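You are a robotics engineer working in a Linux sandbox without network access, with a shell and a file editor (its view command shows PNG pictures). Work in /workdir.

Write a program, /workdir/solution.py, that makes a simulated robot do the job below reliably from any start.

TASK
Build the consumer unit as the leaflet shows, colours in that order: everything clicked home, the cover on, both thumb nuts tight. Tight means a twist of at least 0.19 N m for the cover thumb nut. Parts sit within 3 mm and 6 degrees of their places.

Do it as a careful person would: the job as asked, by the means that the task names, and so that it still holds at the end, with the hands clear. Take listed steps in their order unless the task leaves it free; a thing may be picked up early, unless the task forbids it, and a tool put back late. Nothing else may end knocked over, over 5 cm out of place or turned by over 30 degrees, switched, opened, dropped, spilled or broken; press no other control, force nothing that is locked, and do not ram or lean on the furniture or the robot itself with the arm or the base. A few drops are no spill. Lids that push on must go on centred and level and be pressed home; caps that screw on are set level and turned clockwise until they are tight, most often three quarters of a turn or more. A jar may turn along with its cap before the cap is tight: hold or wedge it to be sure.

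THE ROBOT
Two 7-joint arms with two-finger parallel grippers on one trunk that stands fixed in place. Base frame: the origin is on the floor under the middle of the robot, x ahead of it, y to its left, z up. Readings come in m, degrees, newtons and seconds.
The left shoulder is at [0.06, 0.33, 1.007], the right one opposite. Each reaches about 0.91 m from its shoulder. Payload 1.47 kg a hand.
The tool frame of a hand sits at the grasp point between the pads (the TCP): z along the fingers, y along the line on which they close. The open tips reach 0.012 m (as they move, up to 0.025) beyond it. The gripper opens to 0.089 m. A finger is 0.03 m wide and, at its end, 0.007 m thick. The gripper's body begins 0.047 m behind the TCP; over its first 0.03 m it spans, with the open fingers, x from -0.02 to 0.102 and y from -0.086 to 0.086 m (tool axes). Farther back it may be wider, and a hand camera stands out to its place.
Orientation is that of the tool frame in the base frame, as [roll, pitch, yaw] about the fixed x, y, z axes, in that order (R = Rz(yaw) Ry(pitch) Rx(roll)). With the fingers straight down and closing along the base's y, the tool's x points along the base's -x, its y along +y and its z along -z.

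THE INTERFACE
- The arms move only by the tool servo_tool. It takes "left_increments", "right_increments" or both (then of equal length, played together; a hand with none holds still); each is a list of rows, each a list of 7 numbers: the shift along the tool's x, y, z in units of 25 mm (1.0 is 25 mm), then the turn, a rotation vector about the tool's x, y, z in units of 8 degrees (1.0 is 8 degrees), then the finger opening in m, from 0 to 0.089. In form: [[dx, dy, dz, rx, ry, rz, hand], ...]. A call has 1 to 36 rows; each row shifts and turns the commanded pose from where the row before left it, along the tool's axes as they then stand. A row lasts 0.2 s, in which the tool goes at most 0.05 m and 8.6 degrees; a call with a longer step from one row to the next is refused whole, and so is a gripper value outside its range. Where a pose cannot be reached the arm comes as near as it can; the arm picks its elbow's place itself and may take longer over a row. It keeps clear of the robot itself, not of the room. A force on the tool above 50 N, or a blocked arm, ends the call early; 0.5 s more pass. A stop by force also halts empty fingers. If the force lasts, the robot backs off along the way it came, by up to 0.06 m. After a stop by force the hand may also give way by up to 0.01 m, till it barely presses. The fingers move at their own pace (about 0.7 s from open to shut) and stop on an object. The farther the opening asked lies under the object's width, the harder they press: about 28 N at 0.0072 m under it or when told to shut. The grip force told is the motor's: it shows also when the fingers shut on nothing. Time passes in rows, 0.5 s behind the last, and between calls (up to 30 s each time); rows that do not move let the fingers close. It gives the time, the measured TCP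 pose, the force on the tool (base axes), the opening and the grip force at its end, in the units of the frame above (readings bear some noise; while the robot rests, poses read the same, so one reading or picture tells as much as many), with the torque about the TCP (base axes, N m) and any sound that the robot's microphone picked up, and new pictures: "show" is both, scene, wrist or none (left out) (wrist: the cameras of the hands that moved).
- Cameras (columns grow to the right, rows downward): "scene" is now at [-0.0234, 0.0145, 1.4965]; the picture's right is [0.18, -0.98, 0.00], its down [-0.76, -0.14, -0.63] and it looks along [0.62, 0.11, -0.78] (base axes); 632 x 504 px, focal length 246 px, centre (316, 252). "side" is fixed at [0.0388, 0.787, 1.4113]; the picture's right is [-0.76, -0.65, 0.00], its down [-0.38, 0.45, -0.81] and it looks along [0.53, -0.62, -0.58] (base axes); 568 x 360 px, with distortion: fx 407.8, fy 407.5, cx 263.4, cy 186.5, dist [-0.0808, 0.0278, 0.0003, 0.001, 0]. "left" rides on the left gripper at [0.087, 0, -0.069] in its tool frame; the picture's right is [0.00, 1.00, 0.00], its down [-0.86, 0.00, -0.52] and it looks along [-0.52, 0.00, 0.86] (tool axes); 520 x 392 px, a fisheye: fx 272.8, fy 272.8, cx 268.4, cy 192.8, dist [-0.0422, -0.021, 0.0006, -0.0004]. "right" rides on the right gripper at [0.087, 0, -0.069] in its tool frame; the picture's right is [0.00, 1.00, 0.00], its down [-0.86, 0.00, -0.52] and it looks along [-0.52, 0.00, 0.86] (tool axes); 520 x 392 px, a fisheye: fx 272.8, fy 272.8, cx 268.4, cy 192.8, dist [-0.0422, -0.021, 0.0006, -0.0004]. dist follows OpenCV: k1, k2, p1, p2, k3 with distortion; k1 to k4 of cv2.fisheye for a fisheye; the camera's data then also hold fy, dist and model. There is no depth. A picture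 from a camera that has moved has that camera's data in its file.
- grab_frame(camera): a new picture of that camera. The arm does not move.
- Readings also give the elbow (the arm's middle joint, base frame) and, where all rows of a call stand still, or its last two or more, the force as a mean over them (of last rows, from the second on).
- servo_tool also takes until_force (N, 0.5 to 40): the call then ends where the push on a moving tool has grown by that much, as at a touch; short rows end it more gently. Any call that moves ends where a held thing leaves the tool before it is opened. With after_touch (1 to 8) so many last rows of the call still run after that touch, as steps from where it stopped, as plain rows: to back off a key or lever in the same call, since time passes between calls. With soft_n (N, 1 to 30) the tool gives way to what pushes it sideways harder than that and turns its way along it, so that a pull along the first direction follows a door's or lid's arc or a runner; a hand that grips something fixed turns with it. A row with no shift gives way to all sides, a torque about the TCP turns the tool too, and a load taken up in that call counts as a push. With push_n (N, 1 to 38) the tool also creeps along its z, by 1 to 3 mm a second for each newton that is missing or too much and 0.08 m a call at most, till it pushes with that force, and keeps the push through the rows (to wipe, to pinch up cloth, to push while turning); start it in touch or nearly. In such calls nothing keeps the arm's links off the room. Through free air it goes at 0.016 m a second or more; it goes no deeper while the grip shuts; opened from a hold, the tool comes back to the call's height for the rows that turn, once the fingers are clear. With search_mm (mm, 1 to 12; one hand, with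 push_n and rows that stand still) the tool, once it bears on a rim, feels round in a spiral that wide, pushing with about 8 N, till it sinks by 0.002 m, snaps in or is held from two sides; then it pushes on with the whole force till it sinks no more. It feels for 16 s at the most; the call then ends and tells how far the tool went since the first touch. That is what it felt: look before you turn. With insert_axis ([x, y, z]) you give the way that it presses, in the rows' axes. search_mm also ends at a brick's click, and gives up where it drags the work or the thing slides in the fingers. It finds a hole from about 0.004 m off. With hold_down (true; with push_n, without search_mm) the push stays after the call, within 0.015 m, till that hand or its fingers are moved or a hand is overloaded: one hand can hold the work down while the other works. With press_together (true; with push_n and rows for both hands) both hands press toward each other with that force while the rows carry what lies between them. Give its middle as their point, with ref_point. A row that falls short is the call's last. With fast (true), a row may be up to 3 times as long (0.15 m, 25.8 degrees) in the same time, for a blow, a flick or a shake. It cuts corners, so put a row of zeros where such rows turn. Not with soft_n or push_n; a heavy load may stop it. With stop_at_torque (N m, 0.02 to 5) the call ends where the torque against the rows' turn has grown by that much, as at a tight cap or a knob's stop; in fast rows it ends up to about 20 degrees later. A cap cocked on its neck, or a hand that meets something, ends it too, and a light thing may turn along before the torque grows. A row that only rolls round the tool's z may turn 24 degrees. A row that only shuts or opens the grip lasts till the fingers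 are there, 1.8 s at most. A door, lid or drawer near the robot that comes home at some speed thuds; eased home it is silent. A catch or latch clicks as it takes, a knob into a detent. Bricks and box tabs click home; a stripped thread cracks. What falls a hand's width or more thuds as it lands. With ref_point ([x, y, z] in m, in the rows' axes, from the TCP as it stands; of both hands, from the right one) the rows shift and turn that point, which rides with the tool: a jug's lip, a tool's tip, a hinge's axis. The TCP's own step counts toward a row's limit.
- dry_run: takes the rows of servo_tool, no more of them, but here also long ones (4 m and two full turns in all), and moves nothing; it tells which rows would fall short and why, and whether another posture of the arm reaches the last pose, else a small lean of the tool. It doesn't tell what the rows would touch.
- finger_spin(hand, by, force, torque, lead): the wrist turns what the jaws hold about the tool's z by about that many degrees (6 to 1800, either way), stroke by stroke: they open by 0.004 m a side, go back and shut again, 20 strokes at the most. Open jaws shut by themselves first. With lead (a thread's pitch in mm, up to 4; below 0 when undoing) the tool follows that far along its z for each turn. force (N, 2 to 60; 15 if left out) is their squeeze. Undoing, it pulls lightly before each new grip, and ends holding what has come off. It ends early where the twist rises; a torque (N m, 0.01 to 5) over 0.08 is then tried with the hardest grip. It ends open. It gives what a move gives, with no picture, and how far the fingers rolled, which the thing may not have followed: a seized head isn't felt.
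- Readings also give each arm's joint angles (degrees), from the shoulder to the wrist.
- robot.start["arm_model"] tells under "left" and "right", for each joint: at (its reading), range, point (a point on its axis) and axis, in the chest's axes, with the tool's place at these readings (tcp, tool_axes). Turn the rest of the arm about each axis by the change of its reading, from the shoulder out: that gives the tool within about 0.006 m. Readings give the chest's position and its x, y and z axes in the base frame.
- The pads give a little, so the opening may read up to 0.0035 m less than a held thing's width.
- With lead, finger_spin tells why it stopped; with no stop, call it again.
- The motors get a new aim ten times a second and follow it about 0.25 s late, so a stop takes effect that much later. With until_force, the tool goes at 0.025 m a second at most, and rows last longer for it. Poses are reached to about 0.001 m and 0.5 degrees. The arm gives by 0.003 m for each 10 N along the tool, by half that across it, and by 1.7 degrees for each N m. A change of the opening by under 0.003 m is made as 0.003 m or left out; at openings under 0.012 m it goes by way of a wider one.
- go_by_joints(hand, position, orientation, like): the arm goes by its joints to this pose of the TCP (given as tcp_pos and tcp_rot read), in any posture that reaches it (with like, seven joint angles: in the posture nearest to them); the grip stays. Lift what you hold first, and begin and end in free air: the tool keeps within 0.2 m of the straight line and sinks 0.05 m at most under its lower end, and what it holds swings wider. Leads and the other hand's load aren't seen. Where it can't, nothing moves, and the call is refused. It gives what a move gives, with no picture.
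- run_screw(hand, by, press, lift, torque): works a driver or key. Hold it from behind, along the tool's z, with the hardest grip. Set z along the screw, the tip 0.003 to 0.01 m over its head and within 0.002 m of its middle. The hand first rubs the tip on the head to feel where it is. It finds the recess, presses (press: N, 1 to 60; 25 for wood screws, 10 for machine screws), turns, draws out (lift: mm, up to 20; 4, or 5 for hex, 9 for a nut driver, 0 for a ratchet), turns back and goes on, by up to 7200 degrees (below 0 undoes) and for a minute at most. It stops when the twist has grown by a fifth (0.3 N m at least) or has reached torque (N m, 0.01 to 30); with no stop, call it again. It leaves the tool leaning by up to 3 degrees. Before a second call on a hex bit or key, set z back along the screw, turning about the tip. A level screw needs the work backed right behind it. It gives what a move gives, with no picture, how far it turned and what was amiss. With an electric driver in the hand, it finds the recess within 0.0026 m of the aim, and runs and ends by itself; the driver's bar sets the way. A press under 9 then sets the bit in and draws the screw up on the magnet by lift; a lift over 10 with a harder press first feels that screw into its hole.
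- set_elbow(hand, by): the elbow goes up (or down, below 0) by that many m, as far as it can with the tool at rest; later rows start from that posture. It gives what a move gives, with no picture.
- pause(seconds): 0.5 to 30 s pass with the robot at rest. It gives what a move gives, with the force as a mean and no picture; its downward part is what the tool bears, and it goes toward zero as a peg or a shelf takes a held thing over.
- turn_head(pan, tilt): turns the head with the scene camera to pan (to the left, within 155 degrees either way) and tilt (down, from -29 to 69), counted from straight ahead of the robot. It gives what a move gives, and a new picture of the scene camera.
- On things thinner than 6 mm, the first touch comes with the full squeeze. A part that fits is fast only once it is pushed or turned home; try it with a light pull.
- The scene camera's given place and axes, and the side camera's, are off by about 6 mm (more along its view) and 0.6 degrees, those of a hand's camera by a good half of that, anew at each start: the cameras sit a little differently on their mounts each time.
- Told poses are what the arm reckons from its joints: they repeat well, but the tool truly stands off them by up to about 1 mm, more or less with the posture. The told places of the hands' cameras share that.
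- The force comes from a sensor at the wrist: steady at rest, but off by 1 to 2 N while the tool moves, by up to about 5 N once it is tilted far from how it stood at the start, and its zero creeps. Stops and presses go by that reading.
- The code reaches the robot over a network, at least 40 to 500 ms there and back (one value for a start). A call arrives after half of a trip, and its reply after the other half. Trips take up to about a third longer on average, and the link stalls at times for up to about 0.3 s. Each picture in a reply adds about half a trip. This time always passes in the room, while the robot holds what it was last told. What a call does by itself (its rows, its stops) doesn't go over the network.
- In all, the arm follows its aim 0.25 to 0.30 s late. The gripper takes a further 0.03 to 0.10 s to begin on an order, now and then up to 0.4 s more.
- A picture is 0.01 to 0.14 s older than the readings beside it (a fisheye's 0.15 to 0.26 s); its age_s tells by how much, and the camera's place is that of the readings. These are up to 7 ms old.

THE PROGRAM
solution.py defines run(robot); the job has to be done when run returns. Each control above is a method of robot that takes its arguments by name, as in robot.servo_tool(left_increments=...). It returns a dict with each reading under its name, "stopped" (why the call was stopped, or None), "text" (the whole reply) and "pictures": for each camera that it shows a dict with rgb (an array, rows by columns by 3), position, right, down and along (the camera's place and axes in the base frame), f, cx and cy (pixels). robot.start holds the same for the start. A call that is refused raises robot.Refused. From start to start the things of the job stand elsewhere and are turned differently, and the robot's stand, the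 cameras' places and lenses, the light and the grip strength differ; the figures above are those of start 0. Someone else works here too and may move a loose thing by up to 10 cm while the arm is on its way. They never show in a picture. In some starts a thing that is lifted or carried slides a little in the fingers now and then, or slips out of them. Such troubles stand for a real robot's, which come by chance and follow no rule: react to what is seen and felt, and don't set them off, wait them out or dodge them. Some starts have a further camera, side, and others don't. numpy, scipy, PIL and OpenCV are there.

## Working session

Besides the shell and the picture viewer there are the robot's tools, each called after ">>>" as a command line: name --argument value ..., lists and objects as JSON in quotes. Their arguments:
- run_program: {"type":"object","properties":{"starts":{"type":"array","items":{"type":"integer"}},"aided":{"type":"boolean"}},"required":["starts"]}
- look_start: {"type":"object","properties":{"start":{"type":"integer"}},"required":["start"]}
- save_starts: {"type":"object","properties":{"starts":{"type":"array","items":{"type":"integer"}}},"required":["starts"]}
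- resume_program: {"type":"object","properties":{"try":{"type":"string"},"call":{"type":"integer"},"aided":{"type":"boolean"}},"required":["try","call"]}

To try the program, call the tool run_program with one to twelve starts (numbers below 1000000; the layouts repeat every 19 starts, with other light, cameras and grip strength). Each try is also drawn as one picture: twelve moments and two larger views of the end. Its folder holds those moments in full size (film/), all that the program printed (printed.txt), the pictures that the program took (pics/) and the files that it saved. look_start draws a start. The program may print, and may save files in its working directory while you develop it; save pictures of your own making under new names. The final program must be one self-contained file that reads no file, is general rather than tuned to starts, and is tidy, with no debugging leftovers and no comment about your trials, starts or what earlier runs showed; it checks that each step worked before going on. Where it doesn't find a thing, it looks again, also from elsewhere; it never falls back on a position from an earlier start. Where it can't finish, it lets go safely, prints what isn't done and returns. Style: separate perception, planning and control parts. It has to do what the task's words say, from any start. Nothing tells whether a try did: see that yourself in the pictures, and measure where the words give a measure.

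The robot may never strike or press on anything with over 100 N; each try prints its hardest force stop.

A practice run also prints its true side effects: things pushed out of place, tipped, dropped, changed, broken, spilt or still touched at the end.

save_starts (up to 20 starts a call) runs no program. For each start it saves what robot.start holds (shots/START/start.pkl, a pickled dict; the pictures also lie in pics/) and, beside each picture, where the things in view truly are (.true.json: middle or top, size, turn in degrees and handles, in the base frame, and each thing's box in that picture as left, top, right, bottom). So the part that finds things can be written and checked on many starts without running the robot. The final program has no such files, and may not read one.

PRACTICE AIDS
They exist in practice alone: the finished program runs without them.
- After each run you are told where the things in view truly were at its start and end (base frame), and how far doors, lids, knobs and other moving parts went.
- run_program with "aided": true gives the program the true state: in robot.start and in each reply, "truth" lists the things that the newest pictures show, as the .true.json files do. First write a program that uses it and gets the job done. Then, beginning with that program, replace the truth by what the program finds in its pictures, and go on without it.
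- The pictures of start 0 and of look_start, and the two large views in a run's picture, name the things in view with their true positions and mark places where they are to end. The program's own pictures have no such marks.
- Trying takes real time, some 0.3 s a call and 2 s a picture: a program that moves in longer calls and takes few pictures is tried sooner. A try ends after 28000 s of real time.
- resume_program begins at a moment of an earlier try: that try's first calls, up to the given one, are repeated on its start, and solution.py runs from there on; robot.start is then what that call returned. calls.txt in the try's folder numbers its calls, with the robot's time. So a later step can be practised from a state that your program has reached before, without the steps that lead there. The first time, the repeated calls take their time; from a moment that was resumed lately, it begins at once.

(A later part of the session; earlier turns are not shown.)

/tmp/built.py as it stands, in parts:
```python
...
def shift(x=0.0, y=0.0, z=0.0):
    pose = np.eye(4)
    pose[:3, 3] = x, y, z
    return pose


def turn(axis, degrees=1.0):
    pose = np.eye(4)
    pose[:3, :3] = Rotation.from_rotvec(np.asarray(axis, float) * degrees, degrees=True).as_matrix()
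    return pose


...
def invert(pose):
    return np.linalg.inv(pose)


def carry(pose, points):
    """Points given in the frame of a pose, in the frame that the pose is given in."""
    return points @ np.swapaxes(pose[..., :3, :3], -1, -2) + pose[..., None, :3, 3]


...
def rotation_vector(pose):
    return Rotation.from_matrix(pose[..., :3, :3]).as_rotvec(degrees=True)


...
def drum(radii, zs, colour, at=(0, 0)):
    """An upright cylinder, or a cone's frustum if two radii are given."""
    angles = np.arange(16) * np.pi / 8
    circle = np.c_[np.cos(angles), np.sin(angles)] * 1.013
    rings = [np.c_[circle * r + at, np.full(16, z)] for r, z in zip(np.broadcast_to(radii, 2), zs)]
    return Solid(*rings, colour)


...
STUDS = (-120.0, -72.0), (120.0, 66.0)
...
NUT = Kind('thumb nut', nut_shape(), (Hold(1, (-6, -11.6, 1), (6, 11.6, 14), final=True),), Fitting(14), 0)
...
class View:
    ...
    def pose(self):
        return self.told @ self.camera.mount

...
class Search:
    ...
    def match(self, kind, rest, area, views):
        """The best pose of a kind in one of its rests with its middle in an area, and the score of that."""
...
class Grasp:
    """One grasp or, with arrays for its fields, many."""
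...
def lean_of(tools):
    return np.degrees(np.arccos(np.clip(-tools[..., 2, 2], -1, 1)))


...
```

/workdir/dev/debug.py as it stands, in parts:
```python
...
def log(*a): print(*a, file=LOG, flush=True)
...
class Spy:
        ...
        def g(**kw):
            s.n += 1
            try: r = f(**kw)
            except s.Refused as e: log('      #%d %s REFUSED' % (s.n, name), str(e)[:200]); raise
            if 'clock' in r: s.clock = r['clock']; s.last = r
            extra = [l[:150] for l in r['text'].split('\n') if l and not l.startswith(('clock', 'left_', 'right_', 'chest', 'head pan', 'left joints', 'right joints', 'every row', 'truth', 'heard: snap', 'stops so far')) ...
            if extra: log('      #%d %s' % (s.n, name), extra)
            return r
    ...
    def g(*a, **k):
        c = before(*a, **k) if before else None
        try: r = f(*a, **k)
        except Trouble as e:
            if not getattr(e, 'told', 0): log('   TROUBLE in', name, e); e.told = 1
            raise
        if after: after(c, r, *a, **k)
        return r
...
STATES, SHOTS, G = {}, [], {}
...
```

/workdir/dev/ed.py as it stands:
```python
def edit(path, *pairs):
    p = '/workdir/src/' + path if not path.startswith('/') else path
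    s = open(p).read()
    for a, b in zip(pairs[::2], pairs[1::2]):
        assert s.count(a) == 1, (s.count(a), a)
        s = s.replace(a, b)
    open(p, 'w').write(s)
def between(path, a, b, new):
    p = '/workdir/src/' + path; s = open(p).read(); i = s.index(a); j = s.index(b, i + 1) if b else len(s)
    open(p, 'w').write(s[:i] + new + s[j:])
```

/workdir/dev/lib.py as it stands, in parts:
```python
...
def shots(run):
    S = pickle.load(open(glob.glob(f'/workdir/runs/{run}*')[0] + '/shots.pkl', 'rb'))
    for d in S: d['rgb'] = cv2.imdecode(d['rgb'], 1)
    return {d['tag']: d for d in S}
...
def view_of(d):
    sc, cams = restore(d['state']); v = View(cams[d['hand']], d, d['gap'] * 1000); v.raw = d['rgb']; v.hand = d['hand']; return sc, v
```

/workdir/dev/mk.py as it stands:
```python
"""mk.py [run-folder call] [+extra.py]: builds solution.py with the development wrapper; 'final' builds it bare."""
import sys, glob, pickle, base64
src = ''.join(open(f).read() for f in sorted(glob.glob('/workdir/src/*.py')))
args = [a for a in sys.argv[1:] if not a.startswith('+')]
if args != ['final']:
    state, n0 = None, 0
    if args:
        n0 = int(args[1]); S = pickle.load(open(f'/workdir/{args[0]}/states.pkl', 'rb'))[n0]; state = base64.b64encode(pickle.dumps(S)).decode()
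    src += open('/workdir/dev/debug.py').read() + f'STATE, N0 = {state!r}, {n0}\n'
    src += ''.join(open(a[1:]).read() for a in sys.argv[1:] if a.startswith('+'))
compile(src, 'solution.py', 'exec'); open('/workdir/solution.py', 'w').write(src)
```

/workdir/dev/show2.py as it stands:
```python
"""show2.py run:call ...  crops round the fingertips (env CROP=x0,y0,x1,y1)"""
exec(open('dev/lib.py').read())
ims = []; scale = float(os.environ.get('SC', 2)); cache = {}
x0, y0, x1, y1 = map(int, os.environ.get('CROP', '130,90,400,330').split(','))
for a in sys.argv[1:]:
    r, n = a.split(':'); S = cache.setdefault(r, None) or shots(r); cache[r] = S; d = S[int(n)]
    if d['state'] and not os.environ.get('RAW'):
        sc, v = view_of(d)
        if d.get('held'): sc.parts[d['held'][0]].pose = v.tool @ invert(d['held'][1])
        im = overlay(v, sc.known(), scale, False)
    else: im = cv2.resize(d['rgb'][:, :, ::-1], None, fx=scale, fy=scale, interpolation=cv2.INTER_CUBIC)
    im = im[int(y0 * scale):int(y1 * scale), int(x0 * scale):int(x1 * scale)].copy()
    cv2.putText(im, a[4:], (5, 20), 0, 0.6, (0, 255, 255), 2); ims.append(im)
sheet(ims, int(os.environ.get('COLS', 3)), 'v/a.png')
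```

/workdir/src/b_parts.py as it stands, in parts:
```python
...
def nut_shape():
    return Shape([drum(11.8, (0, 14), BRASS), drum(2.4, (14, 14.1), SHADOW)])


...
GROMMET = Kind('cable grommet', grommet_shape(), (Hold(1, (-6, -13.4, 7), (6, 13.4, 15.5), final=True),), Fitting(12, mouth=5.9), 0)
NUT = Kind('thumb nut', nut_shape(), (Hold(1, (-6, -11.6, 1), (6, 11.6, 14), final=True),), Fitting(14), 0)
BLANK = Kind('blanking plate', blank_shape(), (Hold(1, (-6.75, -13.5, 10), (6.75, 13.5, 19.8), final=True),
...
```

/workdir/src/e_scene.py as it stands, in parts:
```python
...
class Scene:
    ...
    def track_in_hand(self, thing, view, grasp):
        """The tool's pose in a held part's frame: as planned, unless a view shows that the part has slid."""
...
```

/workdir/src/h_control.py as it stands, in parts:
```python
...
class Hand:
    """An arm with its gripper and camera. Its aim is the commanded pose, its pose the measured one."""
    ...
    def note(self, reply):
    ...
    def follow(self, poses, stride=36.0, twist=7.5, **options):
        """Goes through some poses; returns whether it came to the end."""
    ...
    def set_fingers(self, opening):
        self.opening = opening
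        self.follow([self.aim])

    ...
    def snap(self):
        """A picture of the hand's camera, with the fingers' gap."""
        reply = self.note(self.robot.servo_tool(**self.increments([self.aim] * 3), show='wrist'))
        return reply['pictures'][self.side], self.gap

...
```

```bash
cd /workdir && wc -l runs/020_start6/log.txt; head -50 runs/020_start6/log.txt | cut -c1-170
```

```text
255 runs/020_start6/log.txt
#641 t1451 thumb nut r0 [518. 253.] left w23 lean 0/0 roll 10/-52 FINAL tip [0.  0.  3.5] c3.8 cpu3.1
   check #648 [ 0.5 -0.3  0.   0.   0.  -0. ] 
   inhand [-1.4 -0.1  0.4 -0.   2.5  0. ] [ 0.9 59. ] used
   base #654 [0.6 0.  0. ] [694.6 133.7]
       #657 7   off [-0.7 -1.1  0.3] h 14.6 a 45.0 F [ 0.5 -0.2  0.3] T -0.009 gap 23.2
       #658 2   off [ 0.1 -0.   0.5] h 14.5 a 45.0 F [ 0.6 -0.2  0.1] T -0.020 gap 23.2
       #659 1 {'until_force': 6} STOP off [ 0.6  0.7 10. ] h 6.0 a 45.0 F [3.6 0.3 0.5] T -0.024 gap 23.2
     feel 6 True [-0.7  0.6  6. ]  gap 23.2
       #660 23 {'stop_at_torque': 0.08}  off [-0.4  0.1  0.9] h 5.7 a -45.0 F [4.3 1.5 0.5] T 0.004 gap 23.2
       #661 1   off [-0.4 -0.   0.8] h 5.6 a -45.1 F [ 0.5 -0.3  0.6] T -0.021 gap 34.4
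       #662 13   off [-0.4 -0.8  0.2] h 5.5 a 45.1 F [ 0.7 -0.1  0.6] T -0.010 gap 34.4
       #663 2   off [-0.6 -0.  -0.6] h 4.7 a 45.1 F [ 0.5 -0.2  0.4] T -0.010 gap 34.4
       #664 2   off [0.2 0.1 0.4] h 5.7 a 45.1 F [ 0.5 -0.2  0.6] T -0.020 gap 34.4
       #665 1   off [0.4 0.8 0.5] h 5.8 a 45.2 F [1.  1.6 0.7] T -0.003 gap 23.2
       #666 23 {'stop_at_torque': 0.08}  off [-0.5  0.5  1. ] h 5.6 a -45.3 F [0.7 2.9 0.7] T 0.009 gap 23.2
       #667 1   off [-0.3 -0.7  0.8] h 5.4 a -45.3 F [ 0.6 -0.1  0.4] T -0.020 gap 34.4
       #668 13   off [-0.1  0.5 -0.5] h 4.6 a 45.4 F [0.6 0.  0.4] T -0.021 gap 34.4
       #669 2   off [ 0.  -0.7 -0.3] h 4.8 a 44.7 F [ 0.6 -0.2  0.5] T -0.020 gap 34.4
       #670 2   off [0.  0.1 0.6] h 5.7 a 45.2 F [ 0.5 -0.2  0.5] T -0.010 gap 34.4
       #671 1   off [0.2 0.9 1. ] h 6.1 a 45.2 F [0.7 1.4 0.7] T -0.002 gap 23.2
       #672 23 {'stop_at_torque': 0.08}  off [-0.3  0.8  1.1] h 5.5 a -45.1 F [-1.   3.1  2.9] T 0.003 gap 23.2
       #673 1   off [-0.4  0.7  1. ] h 5.4 a -45.1 F [ 0.6 -0.2  0.6] T -0.021 gap 34.4
       #674 13   off [ 0.  -1.  -0.6] h 4.3 a 45.0 F [ 0.5 -0.1  0.5] T -0.020 gap 34.4
       #675 2   off [-0.2 -0.5  0.1] h 5.0 a 44.9 F [ 0.6 -0.1  0.6] T -0.010 gap 34.4
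       #676 1   off [-0.2  1.   0.1] h 5.0 a 45.0 F [0.4 2.2 1. ] T -0.034 gap 23.2
       #677 23 {'stop_at_torque': 0.08}  off [-0.4  0.8  0.4] h 4.6 a -44.8 F [0.  3.  1.2] T -0.010 gap 23.2
       #678 1   off [-0.3 -1.2  0.4] h 4.6 a -44.8 F [ 0.5 -0.2  0.6] T -0.020 gap 34.4
       #679 13   off [-0.4 -0.   0.3] h 5.0 a 45.0 F [ 0.7 -0.3  0.6] T -0.010 gap 34.4
       #680 2   off [-0.3 -0.1 -0. ] h 4.7 a 44.9 F [ 0.7 -0.3  0.5] T -0.010 gap 34.4
       #681 2   off [ 0.8 -0.2  0.3] h 5.0 a 44.9 F [ 0.6 -0.3  0.5] T -0.010 gap 34.4
       #682 1   off [1.  0.8 0.2] h 4.9 a 44.9 F [1.  0.8 0.4] T -0.001 gap 23.2
       #683 23 {'stop_at_torque': 0.08}  off [-0.5 -0.   0.7] h 4.7 a -44.7 F [0.9 0.4 0.8] T -0.021 gap 23.2
       #684 1   off [-0.7 -0.5  0.4] h 4.4 a -44.7 F [ 0.6 -0.4  0.4] T -0.030 gap 34.4
       #685 13   off [-0.5 -0.1  0.3] h 4.8 a 45.1 F [ 0.3 -0.2  0.5] T -0.020 gap 34.4
       #686 1   off [-0.1  1.1  0.4] h 4.9 a 45.1 F [1.4 2.1 0.5] T 0.005 gap 23.2
       #687 23 {'stop_at_torque': 0.08}  off [-0.2  0.8  1. ] h 4.8 a -44.8 F [-0.6  3.3  2.9] T 0.002 gap 23.2
       #688 1   off [-0.4  0.8  0.9] h 4.7 a -44.8 F [ 0.5 -0.2  0.6] T -0.021 gap 34.4
       #689 13   off [-0.5 -1.2 -0.5] h 3.8 a 44.5 F [ 0.6 -0.1  0.5] T -0.019 gap 34.4
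       #690 2   off [ 0.7 -1.   0.1] h 4.4 a 45.1 F [ 0.5 -0.3  0.4] T -0.020 gap 34.4
       #691 2   off [-0.7 -0.1  0. ] h 4.3 a 45.0 F [ 0.6 -0.4  0.4] T -0.009 gap 34.4
       #692 1   off [-0.3  0.9  0.1] h 4.4 a 45.1 F [1.6 2.1 0.4] T -0.005 gap 23.2
       #693 23 {'stop_at_torque': 0.08}  off [-0.2  1.3  0.6] h 4.2 a -45.0 F [0.4 3.5 1. ] T -0.000 gap 23.2
       #694 1   off [ 0.  -0.5  0.3] h 3.9 a -45.0 F [ 0.4 -0.2  0.3] T -0.020 gap 34.4
       #695 13   off [ 0.  -0.   0.2] h 4.3 a 45.0 F [0.8 0.1 0.6] T -0.010 gap 34.4
       #696 1   off [-0.1  1.   0.4] h 4.5 a 45.0 F [1.3 1.7 0.5] T -0.004 gap 23.2
       #697 23 {'stop_at_torque': 0.08}  off [-0.2  0.8  0.8] h 4.2 a -44.7 F [0.1 3.  1.6] T -0.009 gap 23.2
       #698 1   off [-0.4 -1.1  0.5] h 3.9 a -45.0 F [ 0.6 -0.3  0.5] T -0.020 gap 34.4
       #699 13   off [-0.5 -0.3  0.2] h 4.1 a 45.1 F [ 0.6 -0.3  0.5] T -0.010 gap 34.4
       #700 1   off [ 0.1  1.1 -0. ] h 3.9 a 45.1 F [1.3 1.5 0.3] T 0.016 gap 23.2
       #701 23 {'stop_at_torque': 0.08}  off [-0.3  0.7  0.4] h 3.6 a -44.9 F [0.2 3.4 1.5] T 0.010 gap 23.2
```

```bash
cd /workdir && grep -v "gap 34" runs/020_start6/log.txt | sed -n '30,200p' | grep -v " 1   off" | cut -c1-150 | awk 'NR%1==0' | head -70
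```

```text
       #716 23 {'stop_at_torque': 0.08}  off [-0.2  0.6  0.5] h 3.1 a -45.1 F [0.4 3.  0.6] T 0.000 gap 23.2
       #722 23 {'stop_at_torque': 0.08}  off [-0.2  0.5  1.2] h 3.6 a -45.2 F [-0.5  3.2  2.9] T 0.012 gap 23.2
       #727 23 {'stop_at_torque': 0.08}  off [-0.3  0.5  0.4] h 2.6 a -44.6 F [0.9 2.8 1. ] T 0.009 gap 23.2
       #733 23 {'stop_at_torque': 0.08}  off [-0.6  0.4  0.3] h 2.3 a -44.8 F [-0.4  2.9  1. ] T 0.000 gap 23.2
       #737 23 {'stop_at_torque': 0.08}  off [-0.5  0.5  0.5] h 2.3 a -44.7 F [1.1 3.3 0.3] T 0.008 gap 23.2
       #743 23 {'stop_at_torque': 0.08}  off [-0.3  1.1 -0.3] h 1.3 a -45.0 F [0.  3.3 0.2] T 0.001 gap 23.2
       #747 23 {'stop_at_torque': 0.08}  off [-0.3  0.6  0.9] h 2.3 a -45.0 F [-0.1  3.   1.3] T 0.001 gap 23.2
       #751 23 {'stop_at_torque': 0.08}  off [-0.1  1.4  0.1] h 1.3 a -45.0 F [0.3 3.1 0.2] T -0.010 gap 23.2
       #755 23 {'stop_at_torque': 0.08}  off [-0.2  0.6  0.1] h 1.1 a -44.7 F [0.  2.4 0.3] T -0.019 gap 23.2
       #759 23 {'stop_at_torque': 0.08}  off [-0.4  0.7 -0. ] h 0.8 a -45.1 F [1.2 2.8 0.6] T -0.012 gap 23.2
       #763 23 {'stop_at_torque': 0.08}  off [-0.3  0.8  0.1] h 0.7 a -44.8 F [0.2 2.8 0.4] T -0.010 gap 23.2
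       #768 23 {'stop_at_torque': 0.08}  off [-0.3  0.6  0.2] h 0.6 a -44.8 F [1.1 3.  0.5] T -0.002 gap 23.2
      #773 servo_tool ['stopped in row 22 (left hand): the torque grew by the amount asked; the commanded pose is now the measured one']
       #773 23 {'stop_at_torque': 0.08} STOP off [-0.3  0.3  0.3] h 0.5 a -33.6 F [0.2 1.3 0.4] T -0.070 gap 23.2
       #774 3   off [0. 0. 0.] h 0.5 a -34.9 F [ 1.1 -0.2  0.5] T -0.052 gap 23.2
       #775 3   off [0. 0. 0.] h 0.5 a -36.4 F [ 0.2 -0.4  0.6] T 0.070 gap 23.2
       #776 3   off [0. 0. 0.] h 0.5 a -37.9 F [ 0.2 -0.4  0.5] T 0.080 gap 23.2
       #777 3   off [0. 0. 0.] h 0.5 a -39.3 F [ 0.2 -0.6  0.3] T 0.080 gap 23.2
       #778 3   off [-0.  0.  0.] h 0.5 a -40.8 F [ 0.6 -0.8  0.4] T -0.041 gap 23.2
       #779 3   off [-0.  0. -0.] h 0.5 a -42.3 F [ 0.9 -0.7  0.4] T 0.078 gap 23.2
       #780 3   off [ 0.1  0.  -0. ] h 0.5 a -43.8 F [ 0.  -0.4  0.4] T 0.120 gap 23.2
       #781 3   off [ 0.1  0.  -0. ] h 0.5 a -45.2 F [ 0.4 -0.8  0.6] T 0.089 gap 23.2
       #782 3   off [ 0.1  0.  -0. ] h 0.5 a -46.7 F [-0.2 -0.8  0.6] T 0.050 gap 23.2
       #783 3   off [ 0.1  0.  -0. ] h 0.5 a -48.1 F [ 0.3 -0.9  0.2] T -0.021 gap 23.2
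       #784 3   off [ 0.1  0.  -0. ] h 0.5 a -49.5 F [ 0.1 -0.9  0.4] T 0.010 gap 23.2
       #785 3   off [ 0.2  0.  -0. ] h 0.5 a -51.0 F [ 0.3 -0.8  0.3] T 0.009 gap 23.2
       #786 3   off [ 0.2 -0.1 -0. ] h 0.5 a -52.8 F [ 0.8 -0.5  0.4] T 0.099 gap 23.2
       #787 3   off [ 0.2 -0.1 -0. ] h 0.5 a -54.2 F [ 1.1 -0.8  0.4] T 0.098 gap 23.2
       #788 3   off [ 0.2 -0.1 -0. ] h 0.5 a -55.5 F [ 0.  -0.7  0.5] T 0.220 gap 23.2
      #793 servo_tool ['stopped in row 3 (left hand): the torque grew by the amount asked; the commanded pose is now the measured one']
       #793 23 {'stop_at_torque': 0.08} STOP off [-2.3  0.5  1.3] h 1.3 a 36.0 F [0.9 0.8 0.3] T -0.203 gap 23.2
       #794 3   off [0. 0. 0.] h 1.3 a 35.3 F [ 0.5 -0.4  0.5] T 0.180 gap 23.2
#795 t1823 thumb nut r0 [754. -49.] right w23 lean 30/30 roll 65/7 FINAL tip [ 8.2  0.  10.7] c10.9 cpu1.0
   check #801 [-0.3  1.1  0.   0.   0.   0. ] 
   picked gap 24.1
   inhand [-3.6  0.1  1.8 -0.   1.9 -0. ] [ 1. 58.] used
   base #808 [-1.5 -0.2  0.1] [694.4 135.3]
       #811 7   off [ 0.1  0.1 -0.2] h 13.4 a 45.0 F [-0.6  0.1 -1.2] T -0.034 gap 24.1
       #812 2   off [ 0.4 -0.4 -0.4] h 13.6 a 44.9 F [-0.4 -0.1 -0.9] T -0.013 gap 24.1
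       #813 2   off [ 0.2 -0.3  0.7] h 14.7 a 44.9 F [-0.9  0.2 -0.7] T -0.067 gap 24.1
       #814 2   off [-0.9  0.4 -0.4] h 13.6 a 44.9 F [-0.2  0.1 -1.1] T -0.002 gap 24.1
       #815 1 {'until_force': 6} STOP off [-0.6  0.4 12.4] h 8.4 a 44.9 F [-0.6 -0.4  0. ] T -0.033 gap 23.2
     feel 6 True [-0.4 -0.6  8.4]  gap 23.2
       #816 1 {'stride': 5}  off [ 0.1  0.4 -0.3] h 13.7 a 45.0 F [-0.8 -0.3 -0.9] T -0.034 gap 23.2
       #817 2   off [0.2 0.2 0.2] h 14.2 a 45.4 F [-0.6 -0.1 -0.8] T -0.034 gap 23.2
       #818 2   off [ 0.1  0.2 -0.1] h 13.9 a 44.9 F [-0.6 -0.2 -1.1] T -0.024 gap 23.2
       #819 1 {'until_force': 6} STOP off [-1.2  0.6 12.4] h 8.4 a 45.1 F [-3.9 -0.9  0.8] T -0.042 gap 23.2
     feel 6 True [-0.6 -0.2  8.4]  gap 23.2
       #820 1 {'stride': 5}  off [ 3.3 -0.8  5.2] h 19.2 a 44.8 F [0.1 0.  0.7] T 0.011 gap 23.2
       #821 2   off [ 0.9 -0.3  0.4] h 14.4 a 44.9 F [-0.6  0.  -0.8] T -0.034 gap 23.2
       #822 2   off [ 0.4 -0.7 -0.6] h 13.4 a 44.9 F [-0.4 -0.5 -1. ] T -0.032 gap 23.2
       #823 2   off [ 0.3  1.1 -0.4] h 13.6 a 44.9 F [-0.6 -0.1 -0.9] T -0.023 gap 23.2
       #824 1 {'until_force': 6} STOP off [-0.9 -0.1 12.4] h 8.4 a 44.9 F [-1.  -1.2 -3.9] T -0.033 gap 23.2
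     feel 6 True [-0.8 -0.4  8.4]  gap 23.2
       #825 1 {'stride': 5}  off [1.1 1.  2.2] h 16.2 a 44.9 F [-0.3 -0.5 -1.2] T -0.001 gap 23.2
       #826 2   off [1.2 0.8 2.1] h 16.1 a 44.9 F [-0.4 -0.4 -0.9] T -0.012 gap 23.2
       #827 2   off [-0.4 -0.1  0.8] h 14.8 a 44.9 F [-0.4 -0.1 -0.9] T -0.012 gap 23.2
       #828 2   off [-0.  -0.1 -0.3] h 13.7 a 45.5 F [-0.3  0.  -0.7] T -0.012 gap 23.2
       #829 1 {'until_force': 6} STOP off [ 0.3 -0.6 12.6] h 8.6 a 45.4 F [-0.6 -0.1 -0.2] T -0.064 gap 23.2
     feel 6 True [-0.3 -0.2  8.6]  gap 23.2
       #830 1 {'stride': 5}  off [-0.3  0.3 -1. ] h 13.0 a 45.4 F [-0.9 -0.2 -1.3] T -0.045 gap 23.2
       #831 2   off [-0.3  0.3 -0.1] h 13.9 a 44.9 F [-0.2 -0.1 -1.1] T -0.001 gap 23.2
       #832 1 {'until_force': 6} STOP off [ 0.6  0.5 12.7] h 8.7 a 44.8 F [-0.3 -0.7  0.7] T -0.030 gap 23.2
     feel 6 True [-0.5 -0.4  8.7]  gap 23.2
       #833 1 {'stride': 5}  off [-1.   0.8  0.5] h 14.5 a 44.9 F [-0.5 -0.2 -0.8] T -0.032 gap 23.2
       #834 2   off [-0.5  0.3 -0.3] h 13.7 a 44.9 F [-0.9  0.  -1. ] T -0.057 gap 23.2
       #835 2   off [-0.5  0.3 -0.1] h 13.9 a 44.9 F [-0.8  0.3 -0.8] T -0.057 gap 23.2
       #836 2   off [ 0.2 -0.5 -0.4] h 13.6 a 45.4 F [-0.9 -0.4 -0.9] T -0.056 gap 23.2
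       #837 1 {'until_force': 6} STOP off [ 0.1  0.7 12.7] h 8.7 a 45.4 F [ 0.2  2.  -0.2] T -0.033 gap 23.2
     feel 6 True [ 0.1 -0.4  8.7]  gap 23.2
```

```bash
cd /workdir && export OMP_NUM_THREADS=1 OPENBLAS_NUM_THREADS=1 && cat > /tmp/t.py <<'EOF'
exec(open('dev/lib.py').read())
S = shots('020_start6')
for n, d in S.items():
    sc, v = view_of(d)
    print(n, d['hand'], d['held'] and (v.tool @ invert(d['held'][1]) @ shift(z=7))[:3, 3], [p.centre for p in sc.parts if p.kind is NUT and p.pose is not None], carry(sc.base.pose, np.c_[STUDS, [0,0]])[:, :2].ravel())
    print('   ', [t for t in d['truth'] if 'nut' in str(t)], len(d['truth']))
print(d['truth'][:2])
EOF
python /tmp/t.py | cut -c1-700; tail -5 runs/020_start6/log.txt | cut -c1-200; python dev/show2.py 020_start6:654 020_start6:808 020_start6:801
```

```text
648 left None [array([517.92, 253.03, 747.05]), array([753.54, -48.9 , 747.05])] [622.58 254.33 760.5   14.28]
    [{'name': 'cover thumb nut', 'centre': [0.519, 0.253, 0.747], 'size': [0.023, 0.023, 0.014], 'yaw': -49.0, 'tilt': 0, 'foot_top_z': [0.74, 0.754]}] 16
654 left [622.37 254.24 841.78] [array([518.44, 252.68, 747.05]), array([753.54, -48.9 , 747.05])] [622.58 254.33 760.5   14.28]
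    [{'name': 'cover thumb nut', 'centre': [0.623, 0.255, 0.842], 'size': [0.023, 0.023, 0.014], 'yaw': -105.0, 'tilt': 1, 'foot_top_z': [0.834, 0.849]}] 16
801 right None [array([622.51, 253.68, 815.55]), array([753.54, -48.9 , 747.05])] [622.51 253.68 760.59  13.73]
    [{'name': 'cover thumb nut', 'centre': [0.623, 0.255, 0.816], 'size': [0.023, 0.023, 0.014], 'yaw': -69.0, 'tilt': 0, 'foot_top_z': [0.809, 0.823]}] 16
808 right [760.37  13.47 841.32] [array([622.51, 253.68, 815.55]), array([753.27, -47.78, 747.05])] [622.51 253.68 760.59  13.73]
    [{'name': 'cover thumb nut', 'centre': [0.623, 0.255, 0.816], 'size': [0.023, 0.023, 0.014], 'yaw': -69.0, 'tilt': 0, 'foot_top_z': [0.809, 0.823]}] 16
853 right None [array([622.14, 255.11, 815.55])] [622.14 255.11 760.64  15.39]
    [{'name': 'cover thumb nut', 'centre': [0.623, 0.255, 0.816], 'size': [0.023, 0.023, 0.014], 'yaw': -69.0, 'tilt': 0, 'foot_top_z': [0.809, 0.823]}] 16
855 right None [array([622.14, 255.11, 815.55])] [622.14 255.11 760.64  15.39]
    [{'name': 'cover thumb nut', 'centre': [0.623, 0.255, 0.816], 'size': [0.023, 0.023, 0.014], 'yaw': -69.0, 'tilt': 0, 'foot_top_z': [0.809, 0.823]}] 16
859 left None [array([622.14, 255.11, 815.55])] [622.14 255.11 760.64  15.39]
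    [{'name': 'cover thumb nut', 'centre': [0.623, 0.255, 0.816], 'size': [0.023, 0.023, 0.014], 'yaw': -69.0, 'tilt': 0, 'foot_top_z': [0.809, 0.823]}] 16
864 right None [array([622.14, 255.11, 815.55]), array([754.87, -48.14, 747.05])] [622.14 255.11 760.64  15.39]
    [{'name': 'cover thumb nut', 'centre': [0.623, 0.255, 0.816], 'size': [0.023, 0.023, 0.014], 'yaw': -69.0, 'tilt': 0, 'foot_top_z': [0.809, 0.823]}] 16
871 right [759.38  15.4  841.51] [array([622.14, 255.11, 815.55]), array([754.59, -47.48, 747.05])] [622.14 255.11 760.64  15.39]
    [{'name': 'cover thumb nut', 'centre': [0.623, 0.255, 0.816], 'size': [0.023, 0.023, 0.014], 'yaw': -69.0, 'tilt': 0, 'foot_top_z': [0.809, 0.823]}] 16
[{'name': 'consumer unit cover', 'centre': [0.695, 0.134, 0.788], 'size': [0.29, 0.19, 0.042], 'yaw': -90.0, 'tilt': 0, 'foot_top_z': [0.766, 0.809]}, {'name': 'main switch module', 'centre': [0.683, 0.234, 0.794], 'size': [0.036, 0.082, 0.077], 'yaw': -90.0, 'tilt': 0, 'foot_top_z': [0.755, 0.832]}]
       #909 1 {'until_force': 3} STOP off [0.6 0.1 9.8] h -65.2 a 44.7 F [-0.4 -0.4  0.3] T -0.045 gap 23.2
     feel 3 True [ 63.2  -5.  -65.2]  gap 23.2
       #910 1   off [-0.1  0.  -0.2] h -65.4 a 44.7 F [-0.8 -0.4 -0.5] T -0.082 gap 34.4
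       #911 3   off [-0.8  0.  -0.2] h 31.2 a 44.7 F [-0.5 -0.2 -0.8] T -0.043 gap 34.4
end #912 t2015 cpu 9 loose ['thumb nut', 'blanking plate', 'blanking plate']
```

View /workdir/v/a.png

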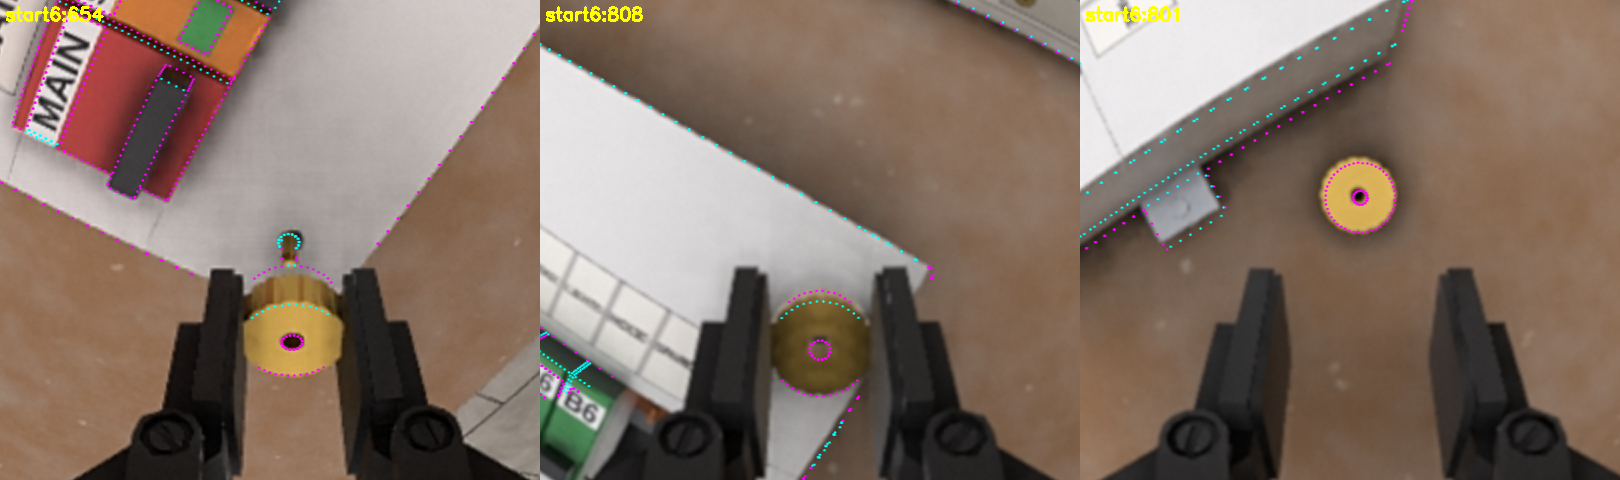

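```bash
cd /workdir && export OMP_NUM_THREADS=1 OPENBLAS_NUM_THREADS=1 && python - <<'EOF'
exec(open('dev/ed.py').read())
edit('b_parts.py', "drum(11.8, (0, 14), BRASS), drum(2.4", "drum(7, (0, 4), BRASS), drum(11.8, (4, 14), BRASS), drum(2.4", "(-6, -11.6, 1), (6, 11.6, 14)", "(-6, -11.6, 4), (6, 11.6, 14)")
EOF
cat > /tmp/t.py <<'EOF'
exec(open('dev/lib.py').read())
for run, ns in (('020_start6', (654, 808, 871)), ('018_start6', (651,)), ('018_start5', None)):
  S = shots(run)
  for n in ns or [n for n, d in S.items() if d['held'] and d['held'][0] in (14, 15)]:
    d = S[n]; sc, v = view_of(d); p = sc.parts[d['held'][0]]; g = Grasp(d['held'][1], d['held'][2], True, 0)
    sc.track_in_hand(p, v, g); b = invert(g.tool) @ invert(p.pose) @ v.tool; print(run, n, lean_of(v.tool), b[:3, 3], rotation_vector(b), (p.pose - v.tool @ invert(g.tool))[:3, 3])
EOF
python /tmp/t.py
cat > dev/x_tight.py <<'EOF'

def run(robot):
    spy = G['spy'] = Spy(robot, 0); h = Hand(spy, 'left', spy.pause(seconds=0.5)); h.opening = 14.2
    c = np.array([622.5, 254.2, 0]); p0 = h.pose
    def about(p, a): return shift(*c) @ turn(Z, a) @ shift(*-c) @ p
    def tw(): return h.torque[2] + np.cross((h.pose[:3, 3] - c) / 1000, h.force)[2]
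    def yaw(): return [(t['yaw'], t['centre'][2]) for t in spy.last.get('truth', []) if 'nut' in t['name']]
    h.snap(); log(yaw()); log(spy.last['text'][:900])
    h.follow([about(h.aim, -60)], twist=4)
    for k in range(40):
        if k in (10, 25):
            h.set_fingers(34); h.follow([about(h.aim, 60)]); h.set_fingers(14.2)
        h.follow([about(h.aim, -4)], twist=2); T = [tw()]; heard = [l for l in spy.last['text'].splitlines() if 'heard' in l]
        for _ in range(4): h.note(spy.pause(seconds=0.5)); T.append(tw())
        log(k, '%.1f' % rotation_vector(h.pose @ invert(p0))[2], yaw(), ' '.join('%.2f' % t for t in T), 'mean %.2f' % np.mean(T), 'gap %.1f' % h.gap, h.force, heard)
EOF
python dev/mk.py +dev/x_tight.py
```

```text
020_start6 654 0.13493899838356985 [-2.16 -0.09  1.41] [-0.02  1.81  0.  ] [ 0.56 -1.16  1.36]
020_start6 808 30.012512430510398 [-3.65  0.06  1.84] [-0.    1.78 -0.  ] [1.11 0.71 3.22]
020_start6 871 30.03641631262122 [-2.33 -0.09  2.73] [-0.03  1.42  0.  ] [-0.03 -0.1   3.41]
018_start6 651 0.10551220057154088 [-1.56 -0.13  1.44] [-0.05  2.11  0.  ] [ 0.17 -0.52  1.4 ]
018_start5 632 0.06969949115140843 [-2.63 -0.37  0.79] [-0.08  2.42 -0.  ] [ 0.42 -1.41  0.7 ]
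018_start5 906 0.09799343629329313 [-2.48 -0.47  0.84] [-0.16  2.09 -0.  ] [ 0.38 -1.44  0.77]
018_start5 990 0.07578281100687638 [-2.48 -0.4   1.28] [-0.08  2.27 -0.  ] [ 0.38 -1.36  1.2 ]
018_start5 1054 0.011254071670461588 [-2.54 -0.41  1.29] [-0.1   1.74  0.  ] [ 0.53 -1.64  1.23]
018_start5 1082 0.09290305322531685 [-2.23 -0.42  1.01] [-0.1  2.1 -0. ] [ 0.28 -1.21  0.95]
018_start5 1107 0.129856483302032 [-2.78 -0.42  1.06] [-0.12  1.77  0.  ] [ 0.63 -1.83  0.99]
018_start5 1171 0.22714081479526269 [-2.23 -0.4   1.26] [-0.1   2.11 -0.  ] [ 0.3  -1.22  1.19]
018_start5 1199 0.15703066884024192 [-3.46 -0.37  1.18] [-0.08  2.81 -0.  ] [ 0.76 -1.96  1.04]
018_start5 1226 0.22282671590086392 [-3.29 -0.42  1.07] [-0.11  2.12 -0.  ] [ 0.81 -2.12  0.97]
018_start5 1254 0.1295572450764548 [-2.64 -0.37  0.9 ] [-0.06  2.23 -0.  ] [ 0.47 -1.49  0.82]
018_start5 1319 0.12914050695361295 [-2.2 -0.4  1.3] [-0.09  2.02 -0.  ] [ 0.29 -1.23  1.24]
018_start5 1347 0.09656362553939593 [-2.82 -0.43  1.02] [-0.11  1.88  0.  ] [ 0.62 -1.83  0.94]
```

>>> resume_program --try "020_start6" --call 772 --aided true

```text
start 6: the program crashed; ended at 1788 s after 2 calls; force stops 0; side effects: cu2 nut0 is still touched; picture: runs/021_start6/film.png
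truly, at the start (base frame, m): consumer unit cover middle [0.698, 0.526, 0.761], turned -121.0 degrees; main switch module middle [0.504, -0.288, 0.758], turned -114.0 degrees; surge module middle [0.747, -0.282, 0.749], turned 112.0 degrees; earth leakage module middle [0.881, -0.118, 0.758], turned -78.0 degrees; purple breaker middle [0.628, -0.123, 0.778], turned -76.0 degrees; purple breaker middle [0.502, -0.075, 0.778], turned -74.0 degrees; blue breaker middle [0.748, -0.197, 0.778], turned -99.0 degrees; yellow breaker middle [0.643, -0.174, 0.778], turned -99.0 degrees; green breaker middle [0.655, -0.078, 0.778], turned -91.0 degrees; green breaker middle [0.522, -0.154, 0.778], turned -91.0 degrees; neutral bar middle [0.52, 0.069, 0.747], turned 155.0 degrees; earth bar middle [0.457, 0.17, 0.747], turned -119.0 degrees; cable grommet middle [0.559, -0.019, 0.751], turned 107.0 degrees; cable grommet middle [0.748, -0.1, 0.751], turned -45.0 degrees; blanking plate middle [0.641, -0.26, 0.75], turned -111.0 degrees; cover thumb nut middle [0.519, 0.253, 0.747], turned -49.0 degrees
truly, at the end (base frame, m): consumer unit cover middle [0.695, 0.134, 0.788], turned -90.0 degrees; main switch module middle [0.683, 0.234, 0.794], turned -90.0 degrees; surge module middle [0.683, 0.207, 0.789], turned -90.0 degrees; earth leakage module middle [0.683, 0.18, 0.794], turned -90.0 degrees; purple breaker middle [0.683, 0.135, 0.793], turned -90.0 degrees; purple breaker middle [0.683, 0.153, 0.793], turned -90.0 degrees; blue breaker middle [0.683, 0.117, 0.793], turned -90.0 degrees; yellow breaker middle [0.683, 0.099, 0.793], turned -90.0 degrees; green breaker middle [0.683, 0.063, 0.793], turned -90.0 degrees; green breaker middle [0.683, 0.081,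 0.793], turned -90.0 degrees; blanking plate middle [0.641, -0.26, 0.75], turned -111.0 degrees; cover thumb nut middle [0.623, 0.255, 0.816], turned 30.0 degrees; blanking plate middle [0.488, -0.002, 0.75], turned -57.0 degrees; cover thumb nut middle [0.755, -0.05, 0.747], turned 159.0 degrees; consumer unit leaflet middle [0.991, 0.064, 0.873], turned -82.0 degrees
Traceback (most recent call last):
  File "solution.py", line 1988, in run
    h.snap(); log(yaw()); log(spy.last['text'][:900])
    ~~~~~~^^
  File "solution.py", line 1922, in g
    if after: after(c, r, *a, **k)
              ~~~~~^^^^^^^^^^^^^^^
  File "solution.py", line 1939, in a_snap
    d = dict(r[0]); A = G['A']; d.update(hand=h.side, gap=r[1] / 1000, tag=h.robot.n, state=dump_state(A) if all(x.camera for x in A.hands.values()) else None, truth=h.robot.last.get('truth'),
                        ~^^^^^
KeyError: 'A'
```

```bash
cd /workdir && sed -i "s/    h.snap(); log(yaw())/    spy.grab_frame(camera='left'); log(yaw())/" dev/x_tight.py && python dev/mk.py +dev/x_tight.py; python - <<'EOF'
import re,glob
rows={}
for f in sorted(glob.glob('/workdir/runs/018_*/log.txt')):
    cur=None
    for l in open(f):
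        m=re.match(r'#\d+ t\d+ (.*?) r\d.* w(\d+) lean \d+/(\d+)',l)
        if m: cur=(m[1].split()[-1] if 'bar' in m[1] else m[1] if 'breaker' not in m[1] else 'breaker', m[2], m[3])
        if 'inhand' in l and 'nut' not in cur[0]:
            v=[float(x) for x in re.findall(r'-?\d+\.?\d*',l)]
            rows.setdefault(cur[0],[]).append('s%s w%s l%s(%.1f %.1f %.1f)'%(f.split('/')[-2][-1],cur[1],cur[2],v[0],v[2],v[4]))
for k,v in rows.items(): print(k,' '.join(v))
EOF
```

```text
cable grommet s0 w27 l0(-0.1 -0.4 2.0) s0 w27 l0(-1.3 0.2 1.2) s0 w27 l0(-1.2 -0.1 1.7) s3 w27 l0(-1.0 0.1 0.9) s3 w27 l0(-0.8 -1.1 2.5) s4 w27 l10(-0.9 -0.8 3.5) s4 w27 l0(-0.8 0.2 2.4) s5 w27 l10(0.2 0.8 -0.5) s5 w27 l0(-1.0 0.1 1.6) s5 w27 l0(-0.3 -0.6 1.6) s6 w27 l0(-0.6 0.8 1.0) s6 w27 l0(-0.8 0.3 0.1) s6 w27 l10(-0.0 -1.3 -0.3) s9 w27 l0(-2.0 1.1 1.6) s9 w27 l0(-1.7 0.8 1.5) s9 w27 l0(-1.3 0.0 3.0)
bar s0 w14 l0(-0.7 -2.5 -1.6) s0 w14 l0(-0.1 0.7 1.6) s0 w14 l20(-0.3 -1.6 1.1) s3 w80 l0(-2.9 1.4 -2.9) s3 w80 l10(6.4 -5.8 -7.1) s5 w14 l0(1.3 -2.8 -0.4) s5 w14 l0(1.5 -4.2 0.2) s6 w14 l0(2.2 -1.3 -3.5) s6 w80 l10(-0.5 -1.3 -2.0) s9 w80 l10(3.2 -3.9 -4.7)
main switch s0 w45 l0(-1.2 0.8 -0.8) s0 w45 l0(-1.1 1.2 -1.0) s5 w45 l20(-1.3 -1.0 0.5) s5 w45 l0(-1.4 0.8 1.0) s6 w45 l0(-0.1 0.2 -0.0) s6 w45 l0(0.1 -0.2 0.0) s6 w45 l0(-2.7 4.0 1.2)
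surge module s0 w45 l0(0.6 -2.1 -0.5) s5 w45 l0(0.5 -1.1 0.4) s5 w45 l0(-0.4 -0.5 0.2) s6 w45 l0(0.1 -0.4 0.5) s6 w45 l0(-1.5 0.9 0.5)
earth leakage module s0 w45 l0(0.5 -0.7 -0.4) s5 w45 l30(0.4 0.0 0.5) s6 w45 l0(0.7 -1.2 -0.0)
breaker s0 w45 l0(-0.2 -0.9 -0.1) s0 w45 l0(-0.1 -0.7 -0.1) s0 w45 l0(-0.4 -0.2 0.2) s0 w45 l0(-1.0 0.2 0.5) s0 w45 l0(-0.7 0.1 0.6) s0 w45 l0(-0.3 -0.2 0.5) s5 w45 l0(-0.9 -0.4 0.6) s5 w45 l0(-1.2 0.4 0.5) s5 w45 l0(-0.0 -1.1 -0.4) s5 w45 l0(0.6 -1.0 -0.2) s5 w45 l0(-0.2 -0.8 -0.3) s5 w45 l0(-0.1 -1.2 -0.1) s6 w45 l0(0.4 -0.7 0.2) s6 w45 l10(-0.2 -0.2 0.3) s6 w45 l0(-0.2 0.1 0.1) s6 w45 l0(0.2 -0.8 0.1) s6 w45 l0(-0.4 -0.0 0.7) s6 w45 l10(-0.4 0.2 0.6)
cover s0 w28 l0(-0.8 -0.0 0.6) s5 w28 l0(-1.1 0.8 0.6) s6 w28 l0(-0.4 -0.7 -0.1)
```

>>> resume_program --try "020_start6" --call 772 --aided true

```text
start 6: the program ran to its end; ended at 2051 s after 209 calls; force stops 0; side effects: cu2 nut0 is still touched; picture: runs/022_start6/film.png
truly, at the start (base frame, m): consumer unit cover middle [0.698, 0.526, 0.761], turned -121.0 degrees; main switch module middle [0.504, -0.288, 0.758], turned -114.0 degrees; surge module middle [0.747, -0.282, 0.749], turned 112.0 degrees; earth leakage module middle [0.881, -0.118, 0.758], turned -78.0 degrees; purple breaker middle [0.628, -0.123, 0.778], turned -76.0 degrees; purple breaker middle [0.502, -0.075, 0.778], turned -74.0 degrees; blue breaker middle [0.748, -0.197, 0.778], turned -99.0 degrees; yellow breaker middle [0.643, -0.174, 0.778], turned -99.0 degrees; green breaker middle [0.655, -0.078, 0.778], turned -91.0 degrees; green breaker middle [0.522, -0.154, 0.778], turned -91.0 degrees; neutral bar middle [0.52, 0.069, 0.747], turned 155.0 degrees; earth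 bar middle [0.457, 0.17, 0.747], turned -119.0 degrees; cable grommet middle [0.559, -0.019, 0.751], turned 107.0 degrees; cable grommet middle [0.748, -0.1, 0.751], turned -45.0 degrees; blanking plate middle [0.641, -0.26, 0.75], turned -111.0 degrees; cover thumb nut middle [0.519, 0.253, 0.747], turned -49.0 degrees
truly, at the end (base frame, m): consumer unit cover middle [0.695, 0.134, 0.788], turned -90.0 degrees; main switch module middle [0.683, 0.234, 0.794], turned -90.0 degrees; surge module middle [0.683, 0.207, 0.789], turned -90.0 degrees; earth leakage module middle [0.683, 0.18, 0.794], turned -90.0 degrees; purple breaker middle [0.683, 0.135, 0.793], turned -90.0 degrees; purple breaker middle [0.683, 0.153, 0.793], turned -90.0 degrees; blue breaker middle [0.683, 0.117, 0.793], turned -90.0 degrees; yellow breaker middle [0.683, 0.099, 0.793], turned -90.0 degrees; green breaker middle [0.683, 0.063, 0.793], turned -90.0 degrees; green breaker middle [0.683, 0.081, 0.793], turned -90.0 degrees; blanking plate middle [0.641, -0.26, 0.75], turned -111.0 degrees; cover thumb nut middle [0.623, 0.255, 0.816], turned -93.0 degrees; blanking plate middle [0.488, -0.002, 0.75], turned -57.0 degrees; cover thumb nut middle [0.755, -0.05, 0.747], turned 159.0 degrees; consumer unit leaflet middle [0.991, 0.064, 0.873], turned -82.0 degrees
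```

```bash
cd /workdir && cut -c1-170 runs/022_start6/log.txt | grep -v "^left_\|^right_\|^chest\|^head"
```

```text
      #2 grab_frame ['taken']
[(30.0, 0.816), (159.0, 0.747)]
clock: 1786.8
0 -64.0 [(-34.0, 0.816), (159.0, 0.747)] -0.00 0.01 -0.00 -0.01 -0.01 mean -0.00 gap 23.2 [-0.4  2.1  0.6] []
1 -68.2 [(-38.0, 0.816), (159.0, 0.747)] 0.00 -0.01 -0.02 -0.02 -0.01 mean -0.01 gap 23.2 [-0.6  2.3  0.5] []
2 -72.2 [(-42.0, 0.816), (159.0, 0.747)] 0.02 0.01 -0.00 -0.00 -0.01 mean 0.00 gap 23.2 [-0.1  2.3  0.5] []
3 -76.1 [(-46.0, 0.816), (159.0, 0.747)] 0.01 0.01 -0.01 -0.01 0.00 mean 0.00 gap 23.2 [-1.2  2.5  0.6] []
4 -79.9 [(-50.0, 0.816), (159.0, 0.747)] -0.04 -0.01 0.04 -0.09 0.05 mean -0.01 gap 23.2 [-0.8  2.9  0.6] []
5 -84.2 [(-54.0, 0.816), (159.0, 0.747)] 0.10 0.04 0.01 0.08 -0.03 mean 0.04 gap 23.2 [-0.4  2.3  0.4] []
6 -88.0 [(-58.0, 0.816), (159.0, 0.747)] 0.07 0.04 -0.02 -0.06 0.00 mean 0.01 gap 23.2 [0.  2.4 0.5] []
7 -92.0 [(-62.0, 0.816), (159.0, 0.747)] 0.11 0.08 0.01 0.11 -0.04 mean 0.05 gap 23.2 [-0.1  2.4  0.5] []
8 -96.0 [(-65.0, 0.816), (159.0, 0.747)] 0.19 0.15 0.07 0.11 -0.07 mean 0.09 gap 23.2 [-0.4  2.3  0.8] []
9 -100.0 [(-69.0, 0.816), (159.0, 0.747)] 0.18 -0.01 -0.07 0.16 0.10 mean 0.07 gap 23.2 [-0.7  2.8  0.4] []
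10 -43.9 [(-69.0, 0.816), (159.0, 0.747)] 0.05 -0.02 -0.06 -0.03 -0.07 mean -0.03 gap 24.4 [ 0.  -0.9  0.8] []
11 -48.2 [(-69.0, 0.816), (159.0, 0.747)] -0.01 -0.07 -0.04 -0.06 -0.06 mean -0.05 gap 24.1 [-0.5 -0.4  0.8] []
12 -52.1 [(-69.0, 0.816), (159.0, 0.747)] 0.05 -0.03 -0.02 0.02 -0.03 mean -0.00 gap 23.2 [ 0.3 -0.6  0.5] []
13 -56.0 [(-71.0, 0.816), (159.0, 0.747)] 0.23 -0.07 0.05 -0.01 0.09 mean 0.06 gap 23.2 [-0.1 -0.4  0.5] []
14 -59.8 [(-74.0, 0.816), (159.0, 0.747)] 0.22 0.18 0.07 0.04 0.05 mean 0.11 gap 23.2 [ 0.8 -0.5  0.5] []
15 -63.9 [(-78.0, 0.816), (159.0, 0.747)] 0.34 0.04 0.10 0.01 0.15 mean 0.13 gap 23.2 [ 0.5 -0.6  0.4] []
16 -67.9 [(-81.0, 0.816), (159.0, 0.747)] 0.25 0.11 0.09 0.07 0.04 mean 0.11 gap 23.2 [-0.5 -0.3  1.6] []
17 -71.9 [(-85.0, 0.816), (159.0, 0.747)] 0.40 0.11 0.11 0.05 0.17 mean 0.17 gap 23.2 [2.5 0.2 1.4] []
18 -75.7 [(-86.0, 0.816), (159.0, 0.747)] 0.39 0.11 0.15 0.20 0.11 mean 0.19 gap 23.5 [ 5.2 -0.2  0.4] []
19 -79.5 [(-87.0, 0.816), (159.0, 0.747)] 0.27 0.06 0.04 0.17 0.20 mean 0.15 gap 24.1 [2.4 0.4 0.3] []
20 -84.0 [(-88.0, 0.816), (159.0, 0.747)] 0.29 0.11 0.13 0.15 0.08 mean 0.15 gap 24.4 [4.9 0.2 0.2] []
21 -87.7 [(-88.0, 0.816), (159.0, 0.747)] 0.22 0.19 0.03 0.15 0.16 mean 0.15 gap 24.9 [ 3.1 -0.7  0.4] []
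22 -91.8 [(-89.0, 0.816), (159.0, 0.747)] 0.18 0.08 0.05 0.07 0.04 mean 0.09 gap 24.9 [ 5.9 -0.5  0.3] []
23 -96.0 [(-89.0, 0.816), (159.0, 0.747)] 0.20 0.07 0.04 0.06 0.05 mean 0.08 gap 24.9 [3.1 0.6 1.2] []
24 -99.9 [(-89.0, 0.816), (159.0, 0.747)] 0.14 0.02 -0.00 0.01 -0.05 mean 0.02 gap 24.9 [ 6.6 -1.1  0.4] []
25 -44.0 [(-89.0, 0.816), (159.0, 0.747)] 0.26 0.10 0.04 0.14 0.01 mean 0.11 gap 24.9 [2.7 0.4 1.3] []
26 -48.0 [(-90.0, 0.816), (159.0, 0.747)] 0.25 0.16 0.04 0.04 0.10 mean 0.12 gap 24.9 [2.4 2.  0.5] []
27 -52.2 [(-90.0, 0.816), (159.0, 0.747)] 0.22 0.07 0.05 0.12 0.04 mean 0.10 gap 24.9 [4.8 2.4 0.3] []
28 -56.4 [(-90.0, 0.816), (159.0, 0.747)] 0.16 0.03 0.04 -0.03 0.02 mean 0.05 gap 24.9 [4.  1.8 0.2] []
29 -60.0 [(-90.0, 0.816), (159.0, 0.747)] 0.11 0.01 0.03 -0.02 0.02 mean 0.03 gap 24.9 [4.5 1.8 0.4] []
30 -64.3 [(-90.0, 0.816), (159.0, 0.747)] 0.05 0.03 -0.11 -0.09 -0.09 mean -0.04 gap 24.4 [3.5 1.5 0.4] []
31 -68.2 [(-89.0, 0.816), (159.0, 0.747)] 0.01 -0.06 -0.10 -0.17 -0.11 mean -0.09 gap 24.1 [3.5 0.7 0.4] []
32 -72.2 [(-89.0, 0.816), (159.0, 0.747)] -0.03 -0.14 -0.15 -0.02 -0.04 mean -0.07 gap 23.2 [5.5 2.  0.3] []
33 -75.8 [(-90.0, 0.816), (159.0, 0.747)] 0.23 0.19 0.04 0.09 0.11 mean 0.13 gap 23.2 [2.8 1.8 0.5] []
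34 -79.7 [(-90.0, 0.816), (159.0, 0.747)] 0.33 0.11 0.14 0.14 0.21 mean 0.19 gap 23.5 [3.7 0.4 0.4] []
35 -83.8 [(-91.0, 0.816), (159.0, 0.747)] 0.29 0.13 0.07 0.13 0.07 mean 0.14 gap 24.1 [7.  1.5 0.3] []
36 -87.6 [(-92.0, 0.816), (159.0, 0.747)] 0.29 0.17 0.05 0.17 0.03 mean 0.14 gap 24.4 [7.8 0.6 0.4] []
37 -92.0 [(-92.0, 0.816), (159.0, 0.747)] 0.28 0.12 0.13 0.09 0.17 mean 0.16 gap 24.9 [5.5 0.6 0.3] []
38 -96.1 [(-93.0, 0.816), (159.0, 0.747)] 0.25 0.23 0.10 0.04 0.13 mean 0.15 gap 24.9 [ 4.3 -0.2  0.4] []
39 -100.1 [(-93.0, 0.816), (159.0, 0.747)] 0.20 0.14 0.03 -0.01 -0.02 mean 0.07 gap 24.9 [ 6.9 -0.6  0.3] []
```

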